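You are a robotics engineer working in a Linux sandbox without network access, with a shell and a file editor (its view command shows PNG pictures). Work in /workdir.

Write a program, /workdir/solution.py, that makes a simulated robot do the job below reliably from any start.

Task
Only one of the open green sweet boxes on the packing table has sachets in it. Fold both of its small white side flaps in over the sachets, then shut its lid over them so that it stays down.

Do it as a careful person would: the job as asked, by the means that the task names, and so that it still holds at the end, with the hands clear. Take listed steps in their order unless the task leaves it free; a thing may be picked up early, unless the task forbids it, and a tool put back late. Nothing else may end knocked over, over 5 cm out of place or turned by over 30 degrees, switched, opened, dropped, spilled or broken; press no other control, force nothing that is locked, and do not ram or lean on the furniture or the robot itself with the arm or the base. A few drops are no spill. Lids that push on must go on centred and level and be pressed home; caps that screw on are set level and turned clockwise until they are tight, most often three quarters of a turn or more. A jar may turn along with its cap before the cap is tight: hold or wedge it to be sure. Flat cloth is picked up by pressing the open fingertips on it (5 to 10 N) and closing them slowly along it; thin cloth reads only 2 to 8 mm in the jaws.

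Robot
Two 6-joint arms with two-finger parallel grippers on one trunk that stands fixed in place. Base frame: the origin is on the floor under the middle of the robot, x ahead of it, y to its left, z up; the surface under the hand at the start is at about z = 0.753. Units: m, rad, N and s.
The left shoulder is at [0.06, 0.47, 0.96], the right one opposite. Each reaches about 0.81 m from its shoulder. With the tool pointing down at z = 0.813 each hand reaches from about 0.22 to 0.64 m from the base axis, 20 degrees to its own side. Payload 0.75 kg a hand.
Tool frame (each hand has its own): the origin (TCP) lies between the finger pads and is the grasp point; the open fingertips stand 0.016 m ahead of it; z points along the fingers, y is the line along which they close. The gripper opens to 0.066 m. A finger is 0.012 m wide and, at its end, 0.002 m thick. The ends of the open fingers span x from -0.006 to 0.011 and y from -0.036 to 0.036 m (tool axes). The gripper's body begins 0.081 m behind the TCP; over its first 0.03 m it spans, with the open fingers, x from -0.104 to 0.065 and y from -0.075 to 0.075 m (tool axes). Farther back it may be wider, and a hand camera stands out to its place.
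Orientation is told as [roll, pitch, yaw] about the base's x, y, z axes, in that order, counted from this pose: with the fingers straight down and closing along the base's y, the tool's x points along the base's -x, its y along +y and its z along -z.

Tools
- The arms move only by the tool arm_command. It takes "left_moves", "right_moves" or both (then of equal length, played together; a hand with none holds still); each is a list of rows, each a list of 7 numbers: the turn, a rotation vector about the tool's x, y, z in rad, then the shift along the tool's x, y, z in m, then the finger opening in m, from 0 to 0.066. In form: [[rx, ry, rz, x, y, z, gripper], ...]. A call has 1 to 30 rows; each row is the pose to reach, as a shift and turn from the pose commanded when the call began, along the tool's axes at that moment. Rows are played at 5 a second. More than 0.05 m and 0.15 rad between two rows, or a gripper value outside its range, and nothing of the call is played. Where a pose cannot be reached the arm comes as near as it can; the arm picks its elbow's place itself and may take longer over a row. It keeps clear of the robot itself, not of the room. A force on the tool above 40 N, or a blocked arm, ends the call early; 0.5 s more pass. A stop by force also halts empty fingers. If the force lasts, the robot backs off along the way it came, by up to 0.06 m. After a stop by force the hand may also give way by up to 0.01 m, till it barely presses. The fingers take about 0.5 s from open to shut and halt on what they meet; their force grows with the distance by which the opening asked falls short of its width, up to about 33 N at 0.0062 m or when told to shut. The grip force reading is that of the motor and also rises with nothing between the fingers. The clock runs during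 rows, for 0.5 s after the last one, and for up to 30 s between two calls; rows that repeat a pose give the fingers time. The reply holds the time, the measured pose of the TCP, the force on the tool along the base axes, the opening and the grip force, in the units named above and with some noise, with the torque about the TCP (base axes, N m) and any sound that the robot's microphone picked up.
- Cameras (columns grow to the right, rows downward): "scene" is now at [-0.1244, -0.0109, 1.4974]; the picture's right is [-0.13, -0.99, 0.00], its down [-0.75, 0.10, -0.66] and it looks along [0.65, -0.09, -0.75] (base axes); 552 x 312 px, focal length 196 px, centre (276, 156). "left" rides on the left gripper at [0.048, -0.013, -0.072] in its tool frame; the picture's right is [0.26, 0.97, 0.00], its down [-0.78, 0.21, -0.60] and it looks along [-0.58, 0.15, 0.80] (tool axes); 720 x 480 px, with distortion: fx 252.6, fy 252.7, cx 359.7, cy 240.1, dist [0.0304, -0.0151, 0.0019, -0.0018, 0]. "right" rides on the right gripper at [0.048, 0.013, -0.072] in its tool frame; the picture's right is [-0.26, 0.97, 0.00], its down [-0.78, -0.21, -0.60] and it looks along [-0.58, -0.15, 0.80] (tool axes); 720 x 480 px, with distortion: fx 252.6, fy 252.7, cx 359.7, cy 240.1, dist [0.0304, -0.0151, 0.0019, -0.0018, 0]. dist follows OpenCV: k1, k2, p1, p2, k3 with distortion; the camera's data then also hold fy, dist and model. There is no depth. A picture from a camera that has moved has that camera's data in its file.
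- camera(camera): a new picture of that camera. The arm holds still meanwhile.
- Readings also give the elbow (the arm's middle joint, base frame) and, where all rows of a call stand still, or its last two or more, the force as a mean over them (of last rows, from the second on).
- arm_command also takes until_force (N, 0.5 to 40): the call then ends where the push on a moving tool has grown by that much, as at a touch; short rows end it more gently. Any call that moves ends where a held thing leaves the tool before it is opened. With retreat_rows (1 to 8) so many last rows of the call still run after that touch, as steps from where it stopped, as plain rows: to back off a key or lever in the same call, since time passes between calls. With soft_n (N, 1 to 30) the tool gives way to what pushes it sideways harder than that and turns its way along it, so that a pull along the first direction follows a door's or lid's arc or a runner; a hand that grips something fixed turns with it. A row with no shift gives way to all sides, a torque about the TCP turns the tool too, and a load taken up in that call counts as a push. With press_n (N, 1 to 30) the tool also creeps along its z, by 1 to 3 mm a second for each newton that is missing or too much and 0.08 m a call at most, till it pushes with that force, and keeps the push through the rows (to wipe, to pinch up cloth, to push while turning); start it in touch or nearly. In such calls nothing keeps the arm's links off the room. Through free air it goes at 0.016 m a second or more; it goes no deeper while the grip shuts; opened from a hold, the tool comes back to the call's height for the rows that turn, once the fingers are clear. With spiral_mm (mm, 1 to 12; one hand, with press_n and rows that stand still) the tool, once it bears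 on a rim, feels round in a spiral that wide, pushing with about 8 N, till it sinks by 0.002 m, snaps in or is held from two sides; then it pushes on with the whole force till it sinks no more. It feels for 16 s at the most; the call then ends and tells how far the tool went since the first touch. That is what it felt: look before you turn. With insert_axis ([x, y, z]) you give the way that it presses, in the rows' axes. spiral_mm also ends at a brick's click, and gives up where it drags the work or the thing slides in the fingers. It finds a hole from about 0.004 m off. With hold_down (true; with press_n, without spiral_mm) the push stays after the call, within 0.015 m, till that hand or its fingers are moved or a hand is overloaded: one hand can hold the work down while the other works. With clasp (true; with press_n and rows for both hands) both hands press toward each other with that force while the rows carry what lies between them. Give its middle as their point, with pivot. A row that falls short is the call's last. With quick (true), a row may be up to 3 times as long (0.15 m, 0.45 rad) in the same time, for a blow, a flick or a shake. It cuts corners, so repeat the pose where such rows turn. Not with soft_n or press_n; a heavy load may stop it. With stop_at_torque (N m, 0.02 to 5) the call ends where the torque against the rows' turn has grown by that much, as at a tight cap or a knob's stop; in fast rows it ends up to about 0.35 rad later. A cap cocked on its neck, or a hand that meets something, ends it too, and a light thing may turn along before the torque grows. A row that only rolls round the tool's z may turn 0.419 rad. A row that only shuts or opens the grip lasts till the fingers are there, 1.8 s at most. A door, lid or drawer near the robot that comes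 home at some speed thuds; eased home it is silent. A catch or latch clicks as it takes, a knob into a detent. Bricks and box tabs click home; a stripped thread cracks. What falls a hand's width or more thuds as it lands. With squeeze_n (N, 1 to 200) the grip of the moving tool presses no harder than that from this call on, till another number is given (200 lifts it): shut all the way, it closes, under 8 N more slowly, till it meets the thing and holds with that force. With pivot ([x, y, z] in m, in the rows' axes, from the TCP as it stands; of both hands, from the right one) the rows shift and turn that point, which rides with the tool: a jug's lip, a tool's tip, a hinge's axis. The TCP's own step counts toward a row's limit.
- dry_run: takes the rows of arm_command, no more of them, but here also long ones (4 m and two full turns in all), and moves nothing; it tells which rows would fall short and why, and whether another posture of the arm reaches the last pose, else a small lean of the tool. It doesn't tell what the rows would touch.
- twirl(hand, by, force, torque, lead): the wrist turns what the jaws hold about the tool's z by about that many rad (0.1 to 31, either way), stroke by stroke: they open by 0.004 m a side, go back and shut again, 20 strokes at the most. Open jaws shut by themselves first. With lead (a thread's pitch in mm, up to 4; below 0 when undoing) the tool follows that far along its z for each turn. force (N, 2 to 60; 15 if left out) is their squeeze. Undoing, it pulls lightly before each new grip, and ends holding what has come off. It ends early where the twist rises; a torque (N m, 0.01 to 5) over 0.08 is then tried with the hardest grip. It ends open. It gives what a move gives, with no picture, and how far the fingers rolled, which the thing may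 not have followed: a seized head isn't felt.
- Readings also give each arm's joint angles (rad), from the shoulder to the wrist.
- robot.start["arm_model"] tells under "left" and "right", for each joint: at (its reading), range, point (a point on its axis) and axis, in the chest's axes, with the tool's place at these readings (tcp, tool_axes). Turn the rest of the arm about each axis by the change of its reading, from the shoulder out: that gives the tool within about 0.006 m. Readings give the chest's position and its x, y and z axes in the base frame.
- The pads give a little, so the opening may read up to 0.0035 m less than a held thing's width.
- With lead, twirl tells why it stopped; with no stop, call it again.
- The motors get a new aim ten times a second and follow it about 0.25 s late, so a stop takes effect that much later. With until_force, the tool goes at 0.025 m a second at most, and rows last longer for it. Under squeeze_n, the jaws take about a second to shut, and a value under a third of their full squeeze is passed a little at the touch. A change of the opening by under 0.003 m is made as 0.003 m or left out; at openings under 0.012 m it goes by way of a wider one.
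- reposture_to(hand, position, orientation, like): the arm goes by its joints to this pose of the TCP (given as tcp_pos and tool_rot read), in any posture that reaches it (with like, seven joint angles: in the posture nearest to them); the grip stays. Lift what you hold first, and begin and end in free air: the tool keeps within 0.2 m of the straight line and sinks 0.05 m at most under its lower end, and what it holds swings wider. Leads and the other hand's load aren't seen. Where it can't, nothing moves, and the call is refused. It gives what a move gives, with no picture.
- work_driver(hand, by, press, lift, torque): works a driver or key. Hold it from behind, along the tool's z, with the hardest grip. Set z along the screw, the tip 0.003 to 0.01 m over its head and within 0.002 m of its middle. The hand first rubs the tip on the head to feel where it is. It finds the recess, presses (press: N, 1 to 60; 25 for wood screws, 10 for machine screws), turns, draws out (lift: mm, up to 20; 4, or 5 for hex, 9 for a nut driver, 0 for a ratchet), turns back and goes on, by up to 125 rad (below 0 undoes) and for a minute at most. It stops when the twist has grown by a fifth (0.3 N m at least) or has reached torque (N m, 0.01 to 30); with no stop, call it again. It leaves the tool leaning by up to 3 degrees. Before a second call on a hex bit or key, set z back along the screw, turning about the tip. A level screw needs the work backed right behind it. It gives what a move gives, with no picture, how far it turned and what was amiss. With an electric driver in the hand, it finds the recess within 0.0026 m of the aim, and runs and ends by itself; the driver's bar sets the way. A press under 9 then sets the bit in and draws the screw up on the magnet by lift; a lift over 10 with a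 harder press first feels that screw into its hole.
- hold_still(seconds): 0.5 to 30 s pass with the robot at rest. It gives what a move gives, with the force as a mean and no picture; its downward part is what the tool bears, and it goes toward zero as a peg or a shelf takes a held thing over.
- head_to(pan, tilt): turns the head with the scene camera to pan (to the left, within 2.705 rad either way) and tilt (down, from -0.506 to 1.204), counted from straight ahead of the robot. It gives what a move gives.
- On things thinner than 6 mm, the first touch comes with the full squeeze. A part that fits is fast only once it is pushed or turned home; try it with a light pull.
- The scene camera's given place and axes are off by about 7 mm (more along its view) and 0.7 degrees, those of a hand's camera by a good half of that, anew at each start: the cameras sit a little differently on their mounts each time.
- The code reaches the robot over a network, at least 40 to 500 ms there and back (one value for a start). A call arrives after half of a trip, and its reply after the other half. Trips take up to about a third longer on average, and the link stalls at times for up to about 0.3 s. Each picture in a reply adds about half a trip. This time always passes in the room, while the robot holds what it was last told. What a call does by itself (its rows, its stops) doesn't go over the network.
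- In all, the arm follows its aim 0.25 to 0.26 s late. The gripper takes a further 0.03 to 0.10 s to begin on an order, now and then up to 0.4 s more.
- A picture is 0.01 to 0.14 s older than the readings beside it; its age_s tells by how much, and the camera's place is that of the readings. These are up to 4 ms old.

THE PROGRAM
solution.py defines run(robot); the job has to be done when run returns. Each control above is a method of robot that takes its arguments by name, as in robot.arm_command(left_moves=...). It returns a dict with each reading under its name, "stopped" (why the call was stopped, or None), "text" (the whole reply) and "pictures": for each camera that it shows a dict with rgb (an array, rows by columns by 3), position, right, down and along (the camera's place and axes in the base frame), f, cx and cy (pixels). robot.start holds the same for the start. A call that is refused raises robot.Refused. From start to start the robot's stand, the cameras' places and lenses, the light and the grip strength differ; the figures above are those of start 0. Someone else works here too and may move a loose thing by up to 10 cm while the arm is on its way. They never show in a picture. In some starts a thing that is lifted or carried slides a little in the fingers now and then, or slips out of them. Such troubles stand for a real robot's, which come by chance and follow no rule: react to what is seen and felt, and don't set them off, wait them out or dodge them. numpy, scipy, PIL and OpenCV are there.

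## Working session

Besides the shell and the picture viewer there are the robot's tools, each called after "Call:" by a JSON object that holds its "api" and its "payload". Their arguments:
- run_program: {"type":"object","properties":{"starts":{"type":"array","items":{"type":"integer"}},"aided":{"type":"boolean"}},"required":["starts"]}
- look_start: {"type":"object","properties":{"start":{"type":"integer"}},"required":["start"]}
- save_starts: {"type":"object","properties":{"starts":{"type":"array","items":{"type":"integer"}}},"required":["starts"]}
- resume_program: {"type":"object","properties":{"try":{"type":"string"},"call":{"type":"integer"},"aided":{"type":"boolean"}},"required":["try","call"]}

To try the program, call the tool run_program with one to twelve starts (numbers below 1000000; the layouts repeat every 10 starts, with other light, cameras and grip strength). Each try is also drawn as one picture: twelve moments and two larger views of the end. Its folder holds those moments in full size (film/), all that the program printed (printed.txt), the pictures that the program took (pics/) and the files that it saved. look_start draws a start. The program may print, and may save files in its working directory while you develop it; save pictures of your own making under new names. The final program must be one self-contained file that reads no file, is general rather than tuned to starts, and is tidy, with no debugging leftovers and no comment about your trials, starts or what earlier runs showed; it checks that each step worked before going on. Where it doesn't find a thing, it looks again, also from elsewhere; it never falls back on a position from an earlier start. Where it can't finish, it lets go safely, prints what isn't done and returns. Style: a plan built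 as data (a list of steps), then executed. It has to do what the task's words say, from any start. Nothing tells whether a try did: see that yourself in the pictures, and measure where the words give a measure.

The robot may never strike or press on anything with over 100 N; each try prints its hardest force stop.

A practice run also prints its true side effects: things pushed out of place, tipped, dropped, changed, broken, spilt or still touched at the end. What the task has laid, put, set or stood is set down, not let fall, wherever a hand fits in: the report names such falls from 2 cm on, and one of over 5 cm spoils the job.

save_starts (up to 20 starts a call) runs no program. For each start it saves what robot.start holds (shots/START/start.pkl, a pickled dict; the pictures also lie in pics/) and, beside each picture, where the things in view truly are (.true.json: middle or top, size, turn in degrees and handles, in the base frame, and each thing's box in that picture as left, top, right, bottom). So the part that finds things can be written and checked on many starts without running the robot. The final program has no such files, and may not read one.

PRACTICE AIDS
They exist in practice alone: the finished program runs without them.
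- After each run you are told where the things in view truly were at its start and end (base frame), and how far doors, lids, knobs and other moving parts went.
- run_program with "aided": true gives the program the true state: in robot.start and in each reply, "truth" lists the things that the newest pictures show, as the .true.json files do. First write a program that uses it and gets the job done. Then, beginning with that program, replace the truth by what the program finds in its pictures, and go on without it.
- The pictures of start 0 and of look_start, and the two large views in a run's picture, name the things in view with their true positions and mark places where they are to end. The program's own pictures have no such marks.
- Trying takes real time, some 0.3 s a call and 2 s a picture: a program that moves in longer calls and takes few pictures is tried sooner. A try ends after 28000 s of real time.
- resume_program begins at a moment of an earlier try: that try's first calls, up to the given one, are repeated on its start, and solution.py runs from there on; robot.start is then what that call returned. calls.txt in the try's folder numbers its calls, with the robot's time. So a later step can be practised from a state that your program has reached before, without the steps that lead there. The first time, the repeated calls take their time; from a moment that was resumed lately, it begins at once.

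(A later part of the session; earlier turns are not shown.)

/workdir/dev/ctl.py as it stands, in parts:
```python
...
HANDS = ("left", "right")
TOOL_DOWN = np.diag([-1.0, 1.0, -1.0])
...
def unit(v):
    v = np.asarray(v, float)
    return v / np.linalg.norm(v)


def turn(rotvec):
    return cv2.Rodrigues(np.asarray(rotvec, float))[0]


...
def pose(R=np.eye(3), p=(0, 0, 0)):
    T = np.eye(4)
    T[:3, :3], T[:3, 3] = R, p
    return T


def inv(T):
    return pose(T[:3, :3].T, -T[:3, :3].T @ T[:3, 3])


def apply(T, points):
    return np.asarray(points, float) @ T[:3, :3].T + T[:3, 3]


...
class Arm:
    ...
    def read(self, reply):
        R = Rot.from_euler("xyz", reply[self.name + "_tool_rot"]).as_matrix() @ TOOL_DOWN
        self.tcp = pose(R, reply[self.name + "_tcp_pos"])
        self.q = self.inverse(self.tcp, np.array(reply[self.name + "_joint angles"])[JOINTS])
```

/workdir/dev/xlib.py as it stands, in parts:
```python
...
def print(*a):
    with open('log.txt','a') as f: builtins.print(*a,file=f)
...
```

View /workdir/v.png

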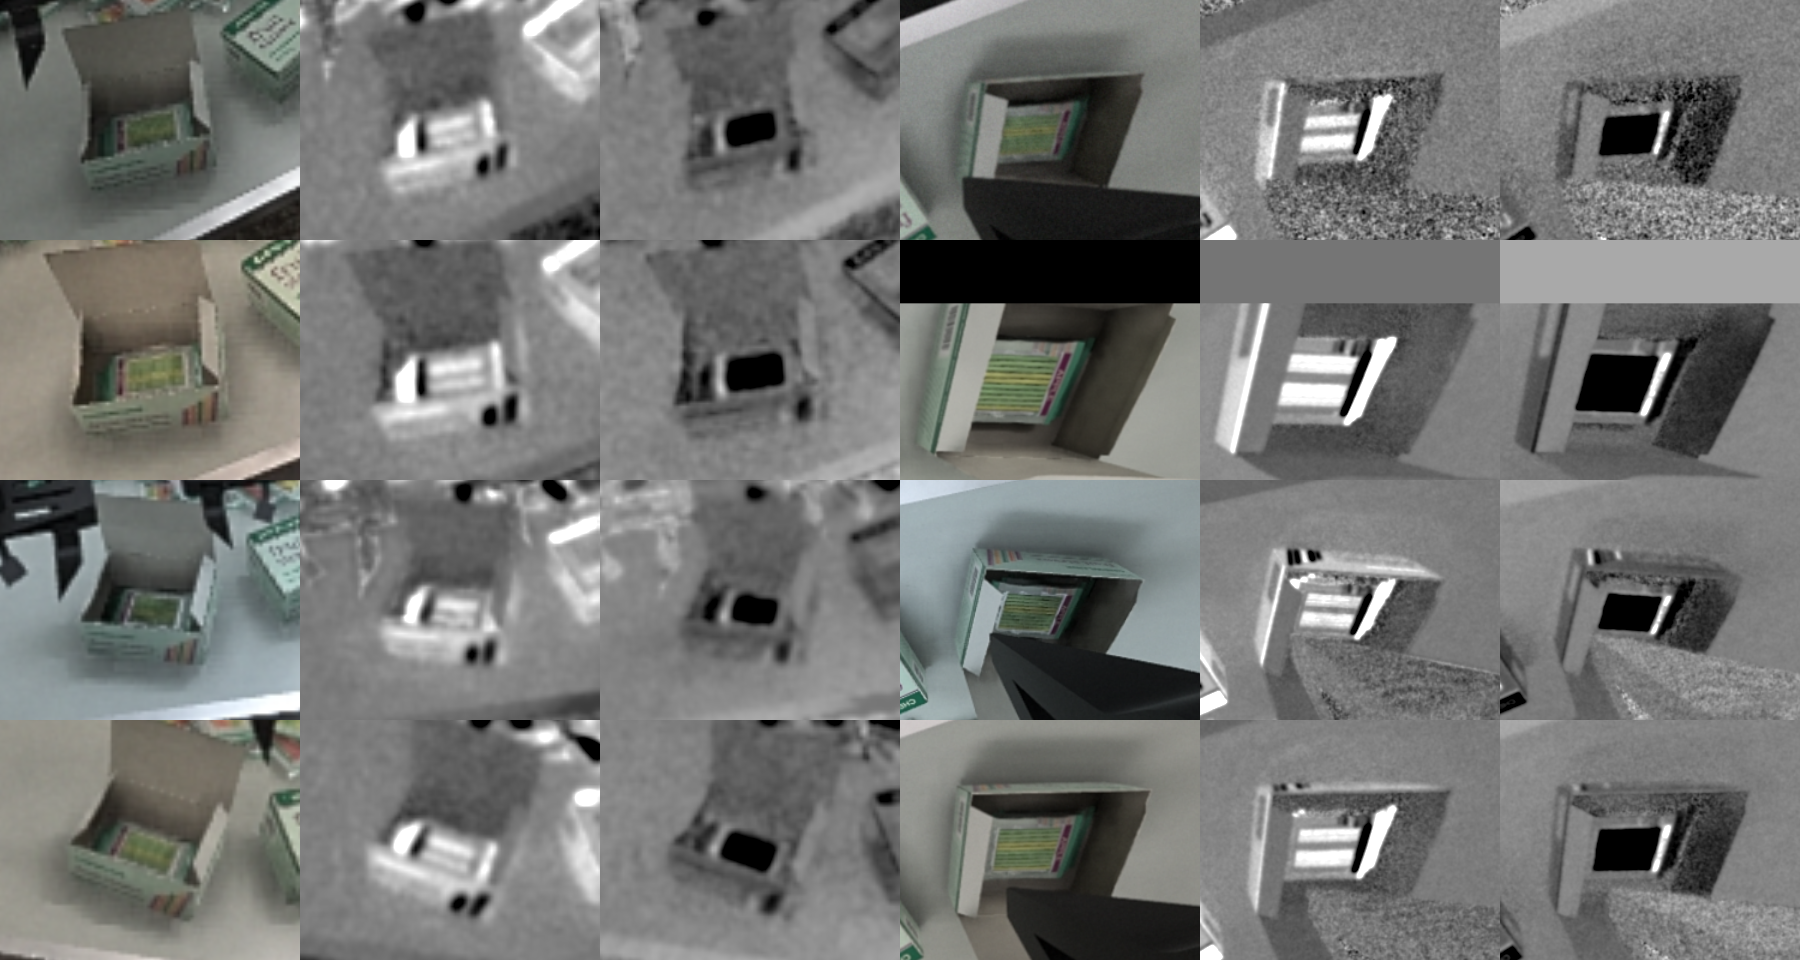

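```bash
cd /workdir/dev; cat > vis.py <<'E'
from scipy.optimize import least_squares

MM = 1e-3
# The carton in its own frame, in mm: u runs to the lid's hinge, v to the left, w up from the rim's middle.
HALF_DEPTH, HALF_WIDTH, HEIGHT = 54.1, 72.5, 65.5
HINGE = np.array([54.1, 0.0, 1.3])
LID, TAB, FLAP = 105.4, 20.0, 26.0
FLAP_FRONT, FLAP_BACK = -46.0, 51.6
TABLE, BROWN, GREEN, WHITE, SACHET = range(5)
# Tints against the table top, as log(G/R) and log(B/G).
TINTS = np.array([[0, 0], [-0.05, -0.04], [0.08, -0.045], [-0.015, 0.01], [0.08, -0.1]])
# Outline of a finger in the tool frame, in mm, with y counted outward from the jaw's face.
FINGER_OUTLINE = np.array([[-16.9, 4.05, -34], [-0.4, 0, 16], [9.85, 0, 16], [15.9, 12.9, -14]])
FINGER_PARTS = (
    np.array([[-0.4, 0, 16], [9.9, 0, 16], [-17, 3, -35], [-17, 23, -35], [20.5, 3, -35], [20.5, 23, -35]]),
    np.array([[x, y, z] for x, z in ((-17, -35), (21, -35), (29, -45), (29, -58), (-24, -58)) for y in (3, 28)]),
)


def lid_point(angle, radius, v=0.0, out=0.0):
    """Point of the carton frame, in mm, at that distance from the hinge of a lid that is open by angle degrees."""
    c, s = np.cos(np.radians(angle)), np.sin(np.radians(angle))
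    return HINGE + [out * s - radius * c, v, radius * s + out * c]


def carton_corners(angles):
    """Corners in m for the angles (lid, tab, left flap, right flap) in degrees; all are 0 on a shut carton."""
    lid, tab = angles[:2]
    top = [[-HALF_DEPTH, HALF_WIDTH, 0], [-HALF_DEPTH, -HALF_WIDTH, 0], [HALF_DEPTH, -HALF_WIDTH, 0], [HALF_DEPTH, HALF_WIDTH, 0]]
    corners = top + [[u, v, -HEIGHT] for u, v, _ in top]
    reach, drop = LID + TAB * np.sin(np.radians(tab)), -TAB * np.cos(np.radians(tab))
    for radius, out in ((LID, 0), (reach, drop)):
        corners += [lid_point(lid, radius, side * HALF_WIDTH, out) for side in (1, -1)]
    for side, angle in zip((1, -1), np.radians(angles[2:])):
        for length in (0, FLAP):
            corners += [[u, side * (HALF_WIDTH - length * np.cos(angle)), length * np.sin(angle)] for u in (FLAP_FRONT, FLAP_BACK)]
    corners += [[2 + 30 * a, 46 * b, -41] for a, b in ((-1, 1), (-1, -1), (1, -1), (1, 1))]
    return np.array(corners, float) * MM


# Faces as corner numbers, anticlockwise from outside, with the outer colour; they are brown inside.
FACES = (((0, 4, 5, 1), GREEN), ((1, 5, 6, 2), GREEN), ((2, 6, 7, 3), GREEN), ((3, 7, 4, 0), GREEN), ((4, 7, 6, 5), GREEN),
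         ((8, 9, 2, 3), GREEN), ((10, 11, 9, 8), WHITE), ((12, 14, 15, 13), WHITE), ((16, 17, 19, 18), WHITE),
         ((20, 21, 22, 23), SACHET))
# Edges as corner numbers and the stretch between them that is straight.
EDGES = tuple((a, b, 0.04, 0.96) for a, b in (
    (0, 1), (4, 5), (5, 6), (6, 7), (7, 4), (0, 4), (1, 5), (2, 6), (3, 7), (3, 8), (2, 9), (8, 9), (2, 3),
    (12, 13), (14, 15), (12, 14), (13, 15), (16, 17), (18, 19), (16, 18), (17, 19))) + ((10, 11, 0.1, 0.9),)


def cast(corners, eye, targets):
    """For the rays from eye to targets: the colour met first, its face, and the share of the way at which it is met."""
    rays = targets - eye
    colour, face, share = np.full(len(rays), TABLE), np.full(len(rays), -1), np.full(len(rays), np.inf)
    for number, (quad, outer) in enumerate(FACES):
        origin = corners[quad[0]]
        a, b = corners[quad[1]] - origin, corners[quad[3]] - origin
        normal = np.cross(a, b)
        slope = rays @ normal
        t = (origin - eye) @ normal / np.where(slope == 0, 1e-12, slope)
        hit = eye - origin + t[:, None] * rays
        met = (np.abs(hit @ a / (a @ a) - 0.5) <= 0.5) & (np.abs(hit @ b / (b @ b) - 0.5) <= 0.5) & (t > 0) & (t < share)
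        colour[met], face[met], share[met] = np.where(slope[met] < 0, outer, BROWN), number, t[met]
    return colour, face, share


def sample(image, uv):
    flat = uv.reshape(-1, uv.shape[-2], 2).astype(np.float32)
    values = cv2.remap(image, flat, None, cv2.INTER_LINEAR, borderMode=cv2.BORDER_CONSTANT)
    return values.reshape(uv.shape[:-1] + image.shape[2:])


class View:
    """One picture with its lens and the place where the readings put its camera."""

    def __init__(self, picture):
        self.rgb = np.asarray(picture["rgb"], np.float32)
        self.focal = np.array([picture["f"], picture.get("fy", picture["f"])])
        self.centre = np.array([picture["cx"], picture["cy"]])
        self.dist = np.asarray(picture.get("dist", np.zeros(5)))
        R = np.column_stack([picture["right"], picture["down"], picture["along"]])
        self.pose = pose(Rot.from_matrix(R).as_matrix(), picture["position"])
        red, green, blue = np.moveaxis(np.log(cv2.GaussianBlur(self.rgb, (0, 0), 0.7) + 12), 2, 0)
        self.grey = cv2.GaussianBlur(self.rgb.mean(2), (0, 0), 0.6)
        self.tint = np.dstack([green - red, blue - green])
        self.free = np.zeros(self.grey.shape, np.float32)
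        self.free[2:-2, 2:-2] = 1

    def project(self, points):
        """Pixels of points that are given in the camera's frame."""
        xy = np.clip(points[..., :2] / np.maximum(points[..., 2:], 1e-3), -30, 30)
        x, y = xy[..., 0], xy[..., 1]
        k1, k2, p1, p2 = self.dist[:4]
        r2 = x * x + y * y
        near = np.minimum(r2, 3.2)
        skew = np.stack([2 * p1 * x * y + p2 * (r2 + 2 * x * x), p1 * (r2 + 2 * y * y) + 2 * p2 * x * y], -1)
        return (xy * (1 + k1 * near + k2 * near ** 2)[..., None] + skew) * self.focal + self.centre

    def outline(self, parts, margin):
        """Mask of convex parts that are given in the camera's frame."""
        mask = np.zeros(self.grey.shape, np.uint8)
        for part in parts:
            part = part[part[:, 2] > 0.004]
            if len(part) > 2:
                cv2.fillConvexPoly(mask, cv2.convexHull(np.round(self.project(part)).astype(np.int32)), 1)
        return cv2.dilate(mask, np.ones((2 * margin + 1,) * 2, np.uint8))

    def classify(self, table_points):
        """Scores each pixel for each of the carton's colours, with the tint of the table as neutral."""
        uv = self.project(table_points)
        usable = (sample(self.free, uv) > 0.99) & (sample(self.grey, uv) > 60)
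        tints = sample(self.tint, uv)[usable] if usable.sum() > 20 else self.tint[self.grey > np.median(self.grey)][::50]
        neutral = np.median(tints, 0)
        for _ in range(5):
            weight = np.exp(-((tints - neutral) ** 2).sum(1) / (2 * 0.02 ** 2)) + 1e-9
            neutral = weight @ tints / weight.sum()
        tint = cv2.GaussianBlur(self.tint, (0, 0), 0.8) - neutral
        spreads = (0.016, 0.024, 0.035, 0.018)
        like = [np.exp(-((tint - mean) ** 2).sum(2) / (2 * s * s)) for mean, s in zip(TINTS, spreads)]
        vivid = np.clip(np.linalg.norm(tint, axis=2) / 0.06 - 1.5, 0, 1)
        like[GREEN] = np.maximum(like[GREEN], vivid * np.where(tint[..., 0] > 0, 0.6, 0.3))
        like = np.dstack(like + [vivid]) + 0.08
        trust = self.free * np.clip(self.grey / 40 - 0.6, 0, 1)
        self.scores = (np.log(like / like.mean(2, keepdims=True)) * trust[..., None]).astype(np.float32)


def finger_parts(width):
    return [part * MM * [1, side, 1] + [0, side * width / 2, 0] for part in FINGER_PARTS for side in (1, -1)]


def nudge(x):
    """Small motion from a shift in mm and a turn in degrees."""
    return pose(turn(np.radians(x[3:6])), np.asarray(x[:3]) * MM)


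def calibrate_mount(views, nominal, width):
    """Finds the hand camera's true place in the tool frame from the outline of the open fingers."""
    points, ahead = [], []
    for side in (-1, 1):
        outline = FINGER_OUTLINE * MM * [1, side, 1] + [0, side * width / 2, 0]
        for a, b, count, skip in zip(outline, outline[1:], (20, 6, 14), (0.05, 0.25, 0.08)):
            along = a + np.linspace(skip, 1 - skip, count)[:, None] * (b - a)
            points.append(along)
            ahead.append(along + side * 1e-4 * unit(b - a))
    points, ahead = np.vstack(points), np.vstack(ahead)
    lens, grey = views[0], np.mean([view.grey for view in views], 0)

    def mount(x):
        return pose(turn(np.radians(x[3:])) @ nominal[:3, :3], nominal[:3, 3] + x[:3] * MM)

    def pixels(x, where=points):
        return lens.project(apply(inv(mount(x)), where))

    tangent = pixels(np.zeros(6), ahead) - pixels(np.zeros(6))
    normal = tangent[:, ::-1] * [1, -1] / np.linalg.norm(tangent, axis=1)[:, None]
    black = np.median(sample(grey, pixels(np.zeros(6)) - 15 * normal))
    shade = np.clip(grey, black + 8, black + 35)

    def contrast(x):
        across = sample(shade, pixels(x)[:, None] + np.array([-10, -5, 5, 10])[:, None] * normal[:, None])
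        return (across @ [-1, -1, 1, 1]).sum()

    x = max((np.array([a, b, c, 0, 0, 0.0]) for a in range(-12, 13) for b in range(-10, 11) for c in (-7, 0, 7)), key=contrast)
    for reach in (12, 7, 4):
        spots = pixels(x)[:, None] + np.arange(-reach, reach + 0.1, 0.25)[:, None] * normal[:, None]
        inside, before, after = (sample(grey, spots + k * normal[:, None]) for k in (-3, -0.7, 0.7))
        step = (after - before) * (inside < black + 25) / (inside + 20)
        found, seen = spots[np.arange(len(spots)), step.argmax(1)], step.max(1) > 0.1
        fit = least_squares(lambda x: np.r_[((pixels(x) - found) * normal).sum(1) * seen / 0.5, x[:3] / 4, x[3:] / 0.5], x, loss="soft_l1")
        x = fit.x
    return mount(x), np.mean(seen & (np.abs(fit.fun[:-6]) < 2))


def surface_points(angles, eye):
    """Points spread over what eye sees of the carton and of the table at its foot, with colours and weights."""
    corners = carton_corners(angles)
    points = []
    for quad, _ in FACES:
        origin = corners[quad[0]]
        a, b = corners[quad[1]] - origin, corners[quad[3]] - origin
        na, nb = (max(3, round(np.linalg.norm(side) / 0.014)) for side in (a, b))
        facing = abs(unit(np.cross(a, b)) @ unit(origin + (a + b) / 2 - eye))
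        area = np.linalg.norm(np.cross(a, b)) / (na * nb)
        points += [np.r_[origin + a * (i + 0.5) / na + b * (j + 0.5) / nb, area * facing] for i in range(na) for j in range(nb)]
    for a, b in ((4, 5), (5, 6), (7, 4)):
        points += [np.r_[(corners[a] + s * (corners[b] - corners[a])) * [1.17, 1.13, 1], 1.5e-4] for s in np.linspace(0, 1, 10)]
    points = np.array(points)
    colour, _, share = cast(corners, eye, points[:, :3])
    seen = share > 0.995
    return points[seen, :3], colour[seen], points[seen, 3] / points[seen, 3].sum()


def colour_match(view, poses, surface):
    """How well the colours fit for each of the carton poses, which are given in the camera's frame."""
    points, colour, weight = surface
    uv = view.project(np.einsum("nij,pj->npi", poses[:, :3, :3], points) + poses[:, None, :3, 3])
    col, row = np.moveaxis(np.clip(np.round(uv).astype(int), 0, np.array(view.grey.shape[::-1]) - 1), 2, 0)
    return view.scores[row, col, colour] @ weight


class EdgeScan:
    """Looks across the carton's visible edges, piece by piece, for the steps in colour that belong there."""

    def __init__(self, view, carton, angles, reach):
        corners, eye = carton_corners(angles), inv(carton)[:3, 3]
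        ends = view.project(apply(carton, corners))
        pieces = []
        for number, (a, b, first, last) in enumerate(EDGES):
            count = int(np.clip(np.linalg.norm(ends[a] - ends[b]) / 9, 1, 14))
            span = (last - first) / count
            pieces += [(number, a, b, first + span * (i + 0.5), span) for i in range(count)]
        number, a, b, t, span = (np.array(column) for column in zip(*pieces))
        along = corners[b] - corners[a]
        middle = corners[a] + t[:, None] * along
        depth = np.linalg.norm(middle - eye, axis=1)
        aside = np.cross(along, middle - eye)
        aside *= (2 * depth / view.focal[0] / np.linalg.norm(aside, axis=1))[:, None]
        (colour_a, face_a, _), (colour_b, face_b, _) = (cast(corners, eye, middle + k * aside) for k in (-1, 1))
        line = view.project(apply(carton, middle[:, None] + (span[:, None] * np.linspace(-0.43, 0.43, 7))[..., None] * along[:, None]))
        normal = (line[:, -1] - line[:, 0])[:, ::-1] * [1, -1]
        normal *= np.sign(((view.project(apply(carton, middle + aside)) - line[:, 3]) * normal).sum(1))[:, None]
        normal /= np.linalg.norm(normal, axis=1)[:, None] + 1e-9
        keep = (cast(corners, eye, middle)[2] > 1 - 0.003 / depth) & (face_a != face_b) & (sample(view.free, line).min(1) > 0.99)
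        keep &= (colour_a != BROWN) | (colour_b != BROWN)
        self.edge, self.a, self.b, self.t = number[keep], a[keep], b[keep], t[keep, None]
        self.view, self.uv, self.normal = view, line[keep, 3], normal[keep]
        self.offsets = np.arange(-reach, reach + 0.1, 0.25)
        self.peaks = np.zeros((keep.sum(), len(self.offsets)))
        if not keep.any():
            return
        wide = np.arange(-reach - 3, reach + 3.1, 0.25)
        spots = line[keep][:, None] + wide[None, :, None, None] * self.normal[:, None, None]
        grey, tint = sample(view.grey, spots), sample(view.tint, spots).mean(2)
        expected = TINTS[colour_b[keep]] - TINTS[colour_a[keep]]
        size = np.linalg.norm(expected, axis=1)
        tint = (tint * (expected / np.maximum(size, 0.04)[:, None])[:, None]).sum(2)

        def step(profile, k):
            return profile[:, 12 + k:len(wide) - 12 + k] - profile[:, 12 - k:len(wide) - 12 - k]

        level = grey.mean((1, 2))[:, None] + 20
        sharp = np.abs(np.median(step(grey, 3), 2)) / level + 2 * np.maximum(step(tint, 4), 0) * np.minimum(level / 120, 1)
        agrees = 0.65 + 0.35 * np.tanh(step(tint, 10) / 0.025)
        top = (sharp >= np.roll(sharp, 1, 1)) & (sharp > np.roll(sharp, -1, 1))
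        top[:, [0, -1]] = False
        top &= sample(view.free, spots).min(2)[:, 12:-12] > 0.99
        self.peaks = top * agrees * sharp ** 2 / (sharp ** 2 + 0.05 ** 2)

    def shifts(self, carton, angles):
        corners = carton_corners(angles)
        middle = corners[self.a] + self.t * (corners[self.b] - corners[self.a])
        return ((self.view.project(apply(carton, middle)) - self.uv) * self.normal).sum(1)

    def nearest(self, shifts, spread):
        """For each piece, the best step near the given shift and its strength."""
        pull = self.peaks * np.exp(-(self.offsets - shifts[:, None]) ** 2 / (2 * spread ** 2))
        return self.offsets[pull.argmax(1)], pull.max(1)


def fit_edges(views, model, x, spread, schedule=(6, 4, 2.5, 1.5, 1.0)):
    """Adjusts x, whose expected size is spread, till model(x) = (carton in each camera, angles) lies on the edges."""
    x = np.array(x, float)
    for width in schedule:
        cartons, angles = model(x)
        scans = [EdgeScan(view, carton, angles, np.ceil(2.5 * width + 1)) for view, carton in zip(views, cartons)]

        def shifts(x):
            cartons, angles = model(x)
            return [scan.shifts(carton, angles) for scan, carton in zip(scans, cartons)]

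        J = np.column_stack([np.concatenate(shifts(x + 0.01 * d)) for d in np.eye(len(x))]) / 0.01
        for _ in range(4):
            now = shifts(x)
            found, weight = np.hstack([scan.nearest(s, width) for scan, s in zip(scans, now)])
            weighted = J.T * weight / (0.6 * width) ** 2
            information = weighted @ J + np.diag(1.0 / np.square(spread))
            x += np.linalg.solve(information, weighted @ (found - np.concatenate(now)) - x / np.square(spread))
    support = [scan.nearest(s, 1.0)[1] for scan, s in zip(scans, shifts(x))]
    return x, information, support, scans
E
cat > dbg.py <<'E'
import pickle,glob,sys
exec(open('/workdir/dev/ctl.py').read());exec(open('/workdir/dev/vis.py').read())
np.set_printoptions(precision=1,suppress=True,linewidth=200)
def tcp(rd,h): return pose(Rot.from_euler('xyz',rd[h+'_tool_rot']).as_matrix()@TOOL_DOWN,rd[h+'_tcp_pos'])
def true_state(t,last=None):
    P={o['name'][16:]:o for o in t if o['name'].startswith('left packed box ')}
    if last: P={**last,**P}
    l=P['lid'];ax=np.array(l['axis']);ax[2]=0;v=unit(ax);u=np.array([v[1],-v[0],0])
    c=[np.array(l['pivot'])-0.0541*u-[0,0,0.0013]]
    for k,s in(('left dust flap',1),('right dust flap',-1)):
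        if k in P:
            cc=np.array(P[k]['pivot'])-s*.0723*v
            if np.linalg.norm(cc-c[0])<.002:c.append(cc)
    g=lambda k,d:P[k]['now'] if k in P else d
    return pose(np.column_stack([u,v,[0,0,1]]),np.mean(c,0)),np.array([l['now'],g('tuck flap',62)-10,g('left dust flap',0),g('right dust flap',0)]),P
def mounts(s):
    d=pickle.load(open(f'/workdir/shots/{s}/start.pkl','rb'));out={}
    for h in HANDS:
        v=View(d['pictures'][h]);nom=inv(tcp(d,h))@v.pose;m,q=calibrate_mount([v],nom,d[h+'_grip_width']);out[h]=(m,inv(nom)@m)
    return out
def draw(view,scan,sup,carton,ang,k=1,im=None):
    im=cv2.resize(view.rgb[:,:,::-1].astype(np.uint8),None,fx=k,fy=k,interpolation=cv2.INTER_CUBIC)
    c,_=cv2.findContours(cv2.resize(view.free,None,fx=k,fy=k).astype(np.uint8),cv2.RETR_LIST,cv2.CHAIN_APPROX_NONE);cv2.drawContours(im,c,-1,(120,60,0),1)
    uv=scan.uv+scan.shifts(carton,ang)[:,None]*scan.normal
    for p,s in zip(uv,sup): cv2.circle(im,tuple(np.round(((p+.5)*k-.5)*8).astype(int)),12,(0,255,0) if s>.4 else (0,255,255) if s>.2 else (0,0,255),-1,cv2.LINE_AA,3)
    return im
def grid(ims,cols,fn='/workdir/v.png'):
    ims=list(ims)
    while len(ims)%cols: ims.append(ims[0]*0)
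    cv2.imwrite(fn,np.vstack([np.hstack(ims[i:i+cols]) for i in range(0,len(ims),cols)]))
E
cat > t1.py <<'E'
from dbg import *
import time
M=mounts(int(sys.argv[1]));ims=[]
for spec in sys.argv[2:]:
  run,ns=spec.split(':');last=None
  for n in ns.split(','):
    tag,r,rd=pickle.load(open(glob.glob(f'/workdir/runs/{run}*')[0]+'/rec_%03d.pkl'%int(n),'rb'))
    h=list(r['pictures'])[0];v=View(r['pictures'][h]);B,ang,last=true_state(r['truth'],last)
    m,fix=M[h];T=v.pose@fix@inv(m)
    v.free*=1-v.outline([apply(inv(m),p) for p in finger_parts(rd[h+'_grip_width'])],3)
    def model(x):
        N=nudge(x);Tt=pose(N[:3,:3]@T[:3,:3],T[:3,3]+N[:3,3]);return [inv(Tt@m)@B],ang
    C0=model(np.zeros(6))[0][0]
    v.classify(apply(C0,[[a,b,-.0655] for a in np.linspace(-.15,.12,25) for b in np.linspace(-.25,.25,30)]))
    S=surface_points(ang,inv(C0)[:3,3])
    rng=np.random.default_rng(0);x=np.zeros(6);sp=np.array([4,4,4,3,3,3.])
    for k in(1,.5,.25):
        X=x+rng.normal(size=(500,6))*sp*k;X[0]=x;sc=colour_match(v,np.array([model(y)[0][0] for y in X]),S)-.004*((X/sp)**2).sum(1);x=X[sc.argmax()]
    x0=x;x,info,sup,scans=fit_edges([v],model,x,sp*2)
    C=model(x)[0][0]
    print(run,n,h,'err',x,'sd',np.sqrt(np.diag(np.linalg.inv(info))),'sup %.2f n=%d'%(sup[0].mean(),len(sup[0])),'A',apply(inv(C)@inv(m),[-.0004,0,.016])*1e3,ang[:2])
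    ims.append(draw(v,scans[0],sup[0],C,ang)[:330,40:680])
grid(ims[:9],3)
E
time python3 t1.py 0 005:0,1,8 008:1,2,6 009:1,14,18
```

```text
005 0 left err [ 6.   0.3  1.8 -0.4  3.1 -1.1] sd [0.4 0.3 0.3 0.1 0.1 0.1] sup 0.73 n=124 A [ -0.5 143.9 130.1] [88.  52.1]
005 1 right err [ 1.9 -0.8 -0.9 -1.  -1.9  3.6] sd [0.5 0.2 0.3 0.1 0.1 0.1] sup 0.70 n=118 A [  -2.1 -140.9  127.5] [88.  52.1]
005 8 right err [-6.6  6.   2.5 -1.4 -4.9  2.1] sd [0.4 0.2 0.3 0.1 0.1 0.1] sup 0.69 n=129 A [   0.6 -150.   114.2] [88.  52.1]
008 1 left err [ 3.9  7.4 -0.1  0.4 -0.2  2.1] sd [0.5 0.8 0.3 0.2 0.2 0.2] sup 0.67 n=99 A [-113.1   26.3  118.2] [69.1 49.3]
008 2 left err [-0.3 13.3  7.9 -1.1  0.7  0.2] sd [0.8 1.2 0.3 0.3 0.2 0.3] sup 0.47 n=108 A [-118.9   30.   126. ] [23.2 49.3]
008 6 left err [ 4.5  5.9  3.7  0.2 -0.   1.6] sd [0.2 0.4 0.1 0.1 0.1 0.2] sup 0.49 n=99 A [-50.5   7.7  52.1] [22.5 49.3]
009 1 left err [ 2.2  6.7  2.1 -4.   2.7 -1. ] sd [0.5 0.4 0.4 0.1 0.2 0.1] sup 0.53 n=86 A [ 40.4   8.  134.2] [88.  52.1]
009 14 left err [11.8 -2.9  9.3 -2.4 -0.1  0. ] sd [0.4 0.6 0.4 0.3 0.1 0.2] sup 0.57 n=67 A [-35.1  -0.3  36. ] [18.8 47.8]
009 18 right err [-1.1  5.3 -0.9  0.3 -3.1  2.2] sd [0.6 0.4 0.5 0.1 0.2 0.1] sup 0.70 n=78 A [ -12.4 -144.2   91. ] [ 5.3 47.8]
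real	0m3.135s
user	0m2.786s
sys	0m0.333s
```

View /workdir/v.png

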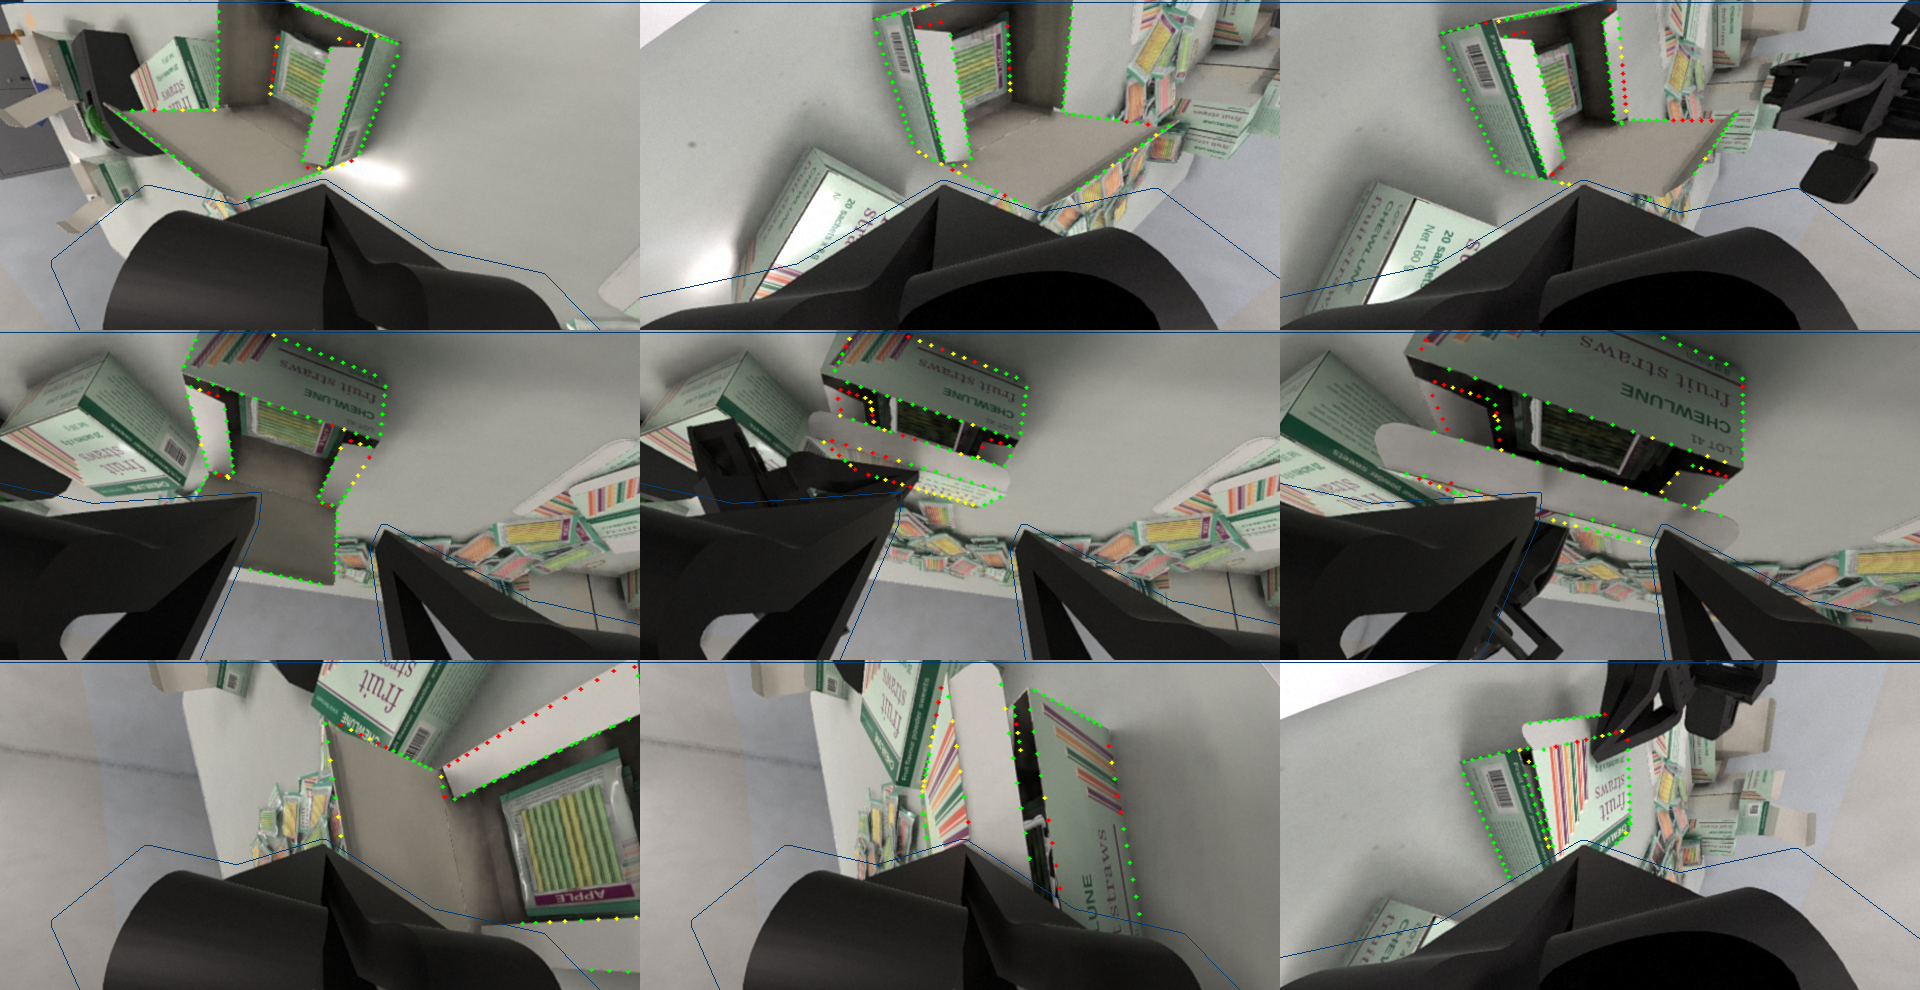

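```bash
cd /workdir; ls -la dev runs shots; cat dev/ctl.py
```

```text
dev:
total 96
drwxr-xr-x 2 agent agent  4096 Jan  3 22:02 .
drwxr-xr-x 7 agent agent  4096 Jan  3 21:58 ..
-rw-r--r-- 1 agent agent  3102 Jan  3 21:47 ctl.py
-rw-r--r-- 1 agent agent  1910 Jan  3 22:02 dbg.py
-rw-r--r-- 1 agent agent  1330 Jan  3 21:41 e1.py
-rw-r--r-- 1 agent agent  1626 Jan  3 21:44 e2.py
-rw-r--r-- 1 agent agent   815 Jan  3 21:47 e3.py
-rw-r--r-- 1 agent agent  1235 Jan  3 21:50 e4.py
-rw-r--r-- 1 agent agent   698 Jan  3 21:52 e5.py
-rw-r--r-- 1 agent agent  1053 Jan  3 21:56 e6.py
-rw-r--r-- 1 agent agent   703 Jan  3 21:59 e7.py
-rw-r--r-- 1 agent agent  3239 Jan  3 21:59 fing.py
-rw-r--r-- 1 agent agent  1123 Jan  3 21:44 geo.py
-rw-r--r-- 1 agent agent   891 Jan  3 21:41 kin.py
-rw-r--r-- 1 agent agent   692 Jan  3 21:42 mont.py
-rw-r--r-- 1 agent agent  1070 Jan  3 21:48 rect.py
-rw-r--r-- 1 agent agent  1316 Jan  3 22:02 t1.py
-rw-r--r-- 1 agent agent  1008 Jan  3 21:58 tips.py
-rw-r--r-- 1 agent agent 15545 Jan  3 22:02 vis.py
-rw-r--r-- 1 agent agent  6349 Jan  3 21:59 xlib.py

runs:
total 40
drwxr-xr-x 10 agent agent 4096 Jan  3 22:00 .
drwxr-xr-x  7 agent agent 4096 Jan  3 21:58 ..
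drwxr-xr-x  4 agent agent 4096 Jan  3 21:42 002_start0
drwxr-xr-x  4 agent agent 4096 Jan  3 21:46 003_start0
drwxr-xr-x  4 agent agent 4096 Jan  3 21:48 004_start1
drwxr-xr-x  4 agent agent 4096 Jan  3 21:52 005_start0
drwxr-xr-x  4 agent agent 4096 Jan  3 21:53 006_start0
drwxr-xr-x  4 agent agent 4096 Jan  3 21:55 007_start0
drwxr-xr-x  4 agent agent 4096 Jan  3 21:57 008_start0
drwxr-xr-x  4 agent agent 4096 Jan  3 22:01 009_start0

shots:
total 88
drwxr-xr-x 22 agent agent 4096 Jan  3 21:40 .
drwxr-xr-x  7 agent agent 4096 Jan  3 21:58 ..
drwxr-xr-x  3 agent agent 4096 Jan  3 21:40 0
drwxr-xr-x  3 agent agent 4096 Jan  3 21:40 1
drwxr-xr-x  3 agent agent 4096 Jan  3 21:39 10
drwxr-xr-x  3 agent agent 4096 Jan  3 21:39 11
drwxr-xr-x  3 agent agent 4096 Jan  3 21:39 12
drwxr-xr-x  3 agent agent 4096 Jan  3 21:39 13
drwxr-xr-x  3 agent agent 4096 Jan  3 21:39 14
drwxr-xr-x  3 agent agent 4096 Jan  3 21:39 15
drwxr-xr-x  3 agent agent 4096 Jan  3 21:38 16
drwxr-xr-x  3 agent agent 4096 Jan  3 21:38 17
drwxr-xr-x  3 agent agent 4096 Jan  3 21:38 18
drwxr-xr-x  3 agent agent 4096 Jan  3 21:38 19
drwxr-xr-x  3 agent agent 4096 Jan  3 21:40 2
drwxr-xr-x  3 agent agent 4096 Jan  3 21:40 3
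drwxr-xr-x  3 agent agent 4096 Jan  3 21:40 4
drwxr-xr-x  3 agent agent 4096 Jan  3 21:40 5
drwxr-xr-x  3 agent agent 4096 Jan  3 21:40 6
drwxr-xr-x  3 agent agent 4096 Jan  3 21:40 7
drwxr-xr-x  3 agent agent 4096 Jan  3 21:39 8
drwxr-xr-x  3 agent agent 4096 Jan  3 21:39 9
import numpy as np
import cv2
from scipy.spatial.transform import Rotation as Rot

HANDS = ("left", "right")
TOOL_DOWN = np.diag([-1.0, 1.0, -1.0])
JOINTS = [0, 1, 3, 4, 5, 6]
ROW_TIME = 0.2
OPEN = 0.066


def unit(v):
    v = np.asarray(v, float)
    return v / np.linalg.norm(v)


def turn(rotvec):
    return cv2.Rodrigues(np.asarray(rotvec, float))[0]


def rotvec(R):
    return Rot.from_matrix(R).as_rotvec()


def pose(R=np.eye(3), p=(0, 0, 0)):
    T = np.eye(4)
    T[:3, :3], T[:3, 3] = R, p
    return T


def inv(T):
    return pose(T[:3, :3].T, -T[:3, :3].T @ T[:3, 3])


def apply(T, points):
    return np.asarray(points, float) @ T[:3, :3].T + T[:3, 3]


def axes(z, x):
    z = unit(z)
    x = unit(np.asarray(x, float) - z * np.dot(x, z))
    return np.column_stack([x, np.cross(z, x), z])


def blend(A, B, s):
    return pose(A[:3, :3] @ turn(s * rotvec(A[:3, :3].T @ B[:3, :3])), A[:3, 3] + s * (B[:3, 3] - A[:3, 3]))


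def gap(A, B):
    return np.linalg.norm(A[:3, 3] - B[:3, 3]), np.linalg.norm(rotvec(A[:3, :3].T @ B[:3, :3]))


class Arm:
    """Kinematics of one arm, and the lead that its joints need to overcome friction."""

    def __init__(self, name, start):
        self.name = name
        model = start["arm_model"][name]
        chest = pose(np.array(start["chest axes"]).T, start["chest position"])
        self.q0 = np.array(model["at"])[JOINTS]
        self.limits = np.array(model["range"])[JOINTS]
        self.points = apply(chest, np.array(model["point"])[JOINTS])
        self.axes = np.array([chest[:3, :3] @ unit(model["axis"][j]) for j in JOINTS])
        self.home = chest @ pose(Rot.from_matrix(np.array(model["tool_axes"]).T).as_matrix(), model["tcp"])
        self.lead = {1: np.array([3, -1, 2, 3, 4, 3]) * 1e-3, -1: np.array([-3, -35, -18, -3, -4, -3]) * 1e-3}
        self.read(start)
        self.aim, self.q_aim = self.tcp, self.q
        self.grip = float(np.clip(start[name + "_grip_width"], 0, OPEN))

    def forward(self, q):
        T, axes_, points = np.eye(4), [], []
        for axis, point, angle in zip(self.axes, self.points, q - self.q0):
            axes_.append(T[:3, :3] @ axis)
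            points.append(apply(T, point))
            R = turn(axis * angle)
            T = T @ pose(R, point - R @ point)
        T = T @ self.home
        return T, np.hstack([np.cross(axes_, T[:3, 3] - np.array(points)), axes_]).T

    def inverse(self, goal, q):
        for _ in range(30):
            T, J = self.forward(q)
            miss = np.r_[goal[:3, 3] - T[:3, 3], rotvec(goal[:3, :3] @ T[:3, :3].T)]
            if np.abs(miss).max() < 1e-5:
                break
            step = np.linalg.solve(J.T @ J + 1e-5 * np.eye(6), J.T @ miss)
            q = np.clip(q + step / max(1, np.abs(step).max() / 0.3), self.limits[:, 0], self.limits[:, 1])
        return q

    def read(self, reply):
        R = Rot.from_euler("xyz", reply[self.name + "_tool_rot"]).as_matrix() @ TOOL_DOWN
        self.tcp = pose(R, reply[self.name + "_tcp_pos"])
        self.q = self.inverse(self.tcp, np.array(reply[self.name + "_joint angles"])[JOINTS])
```

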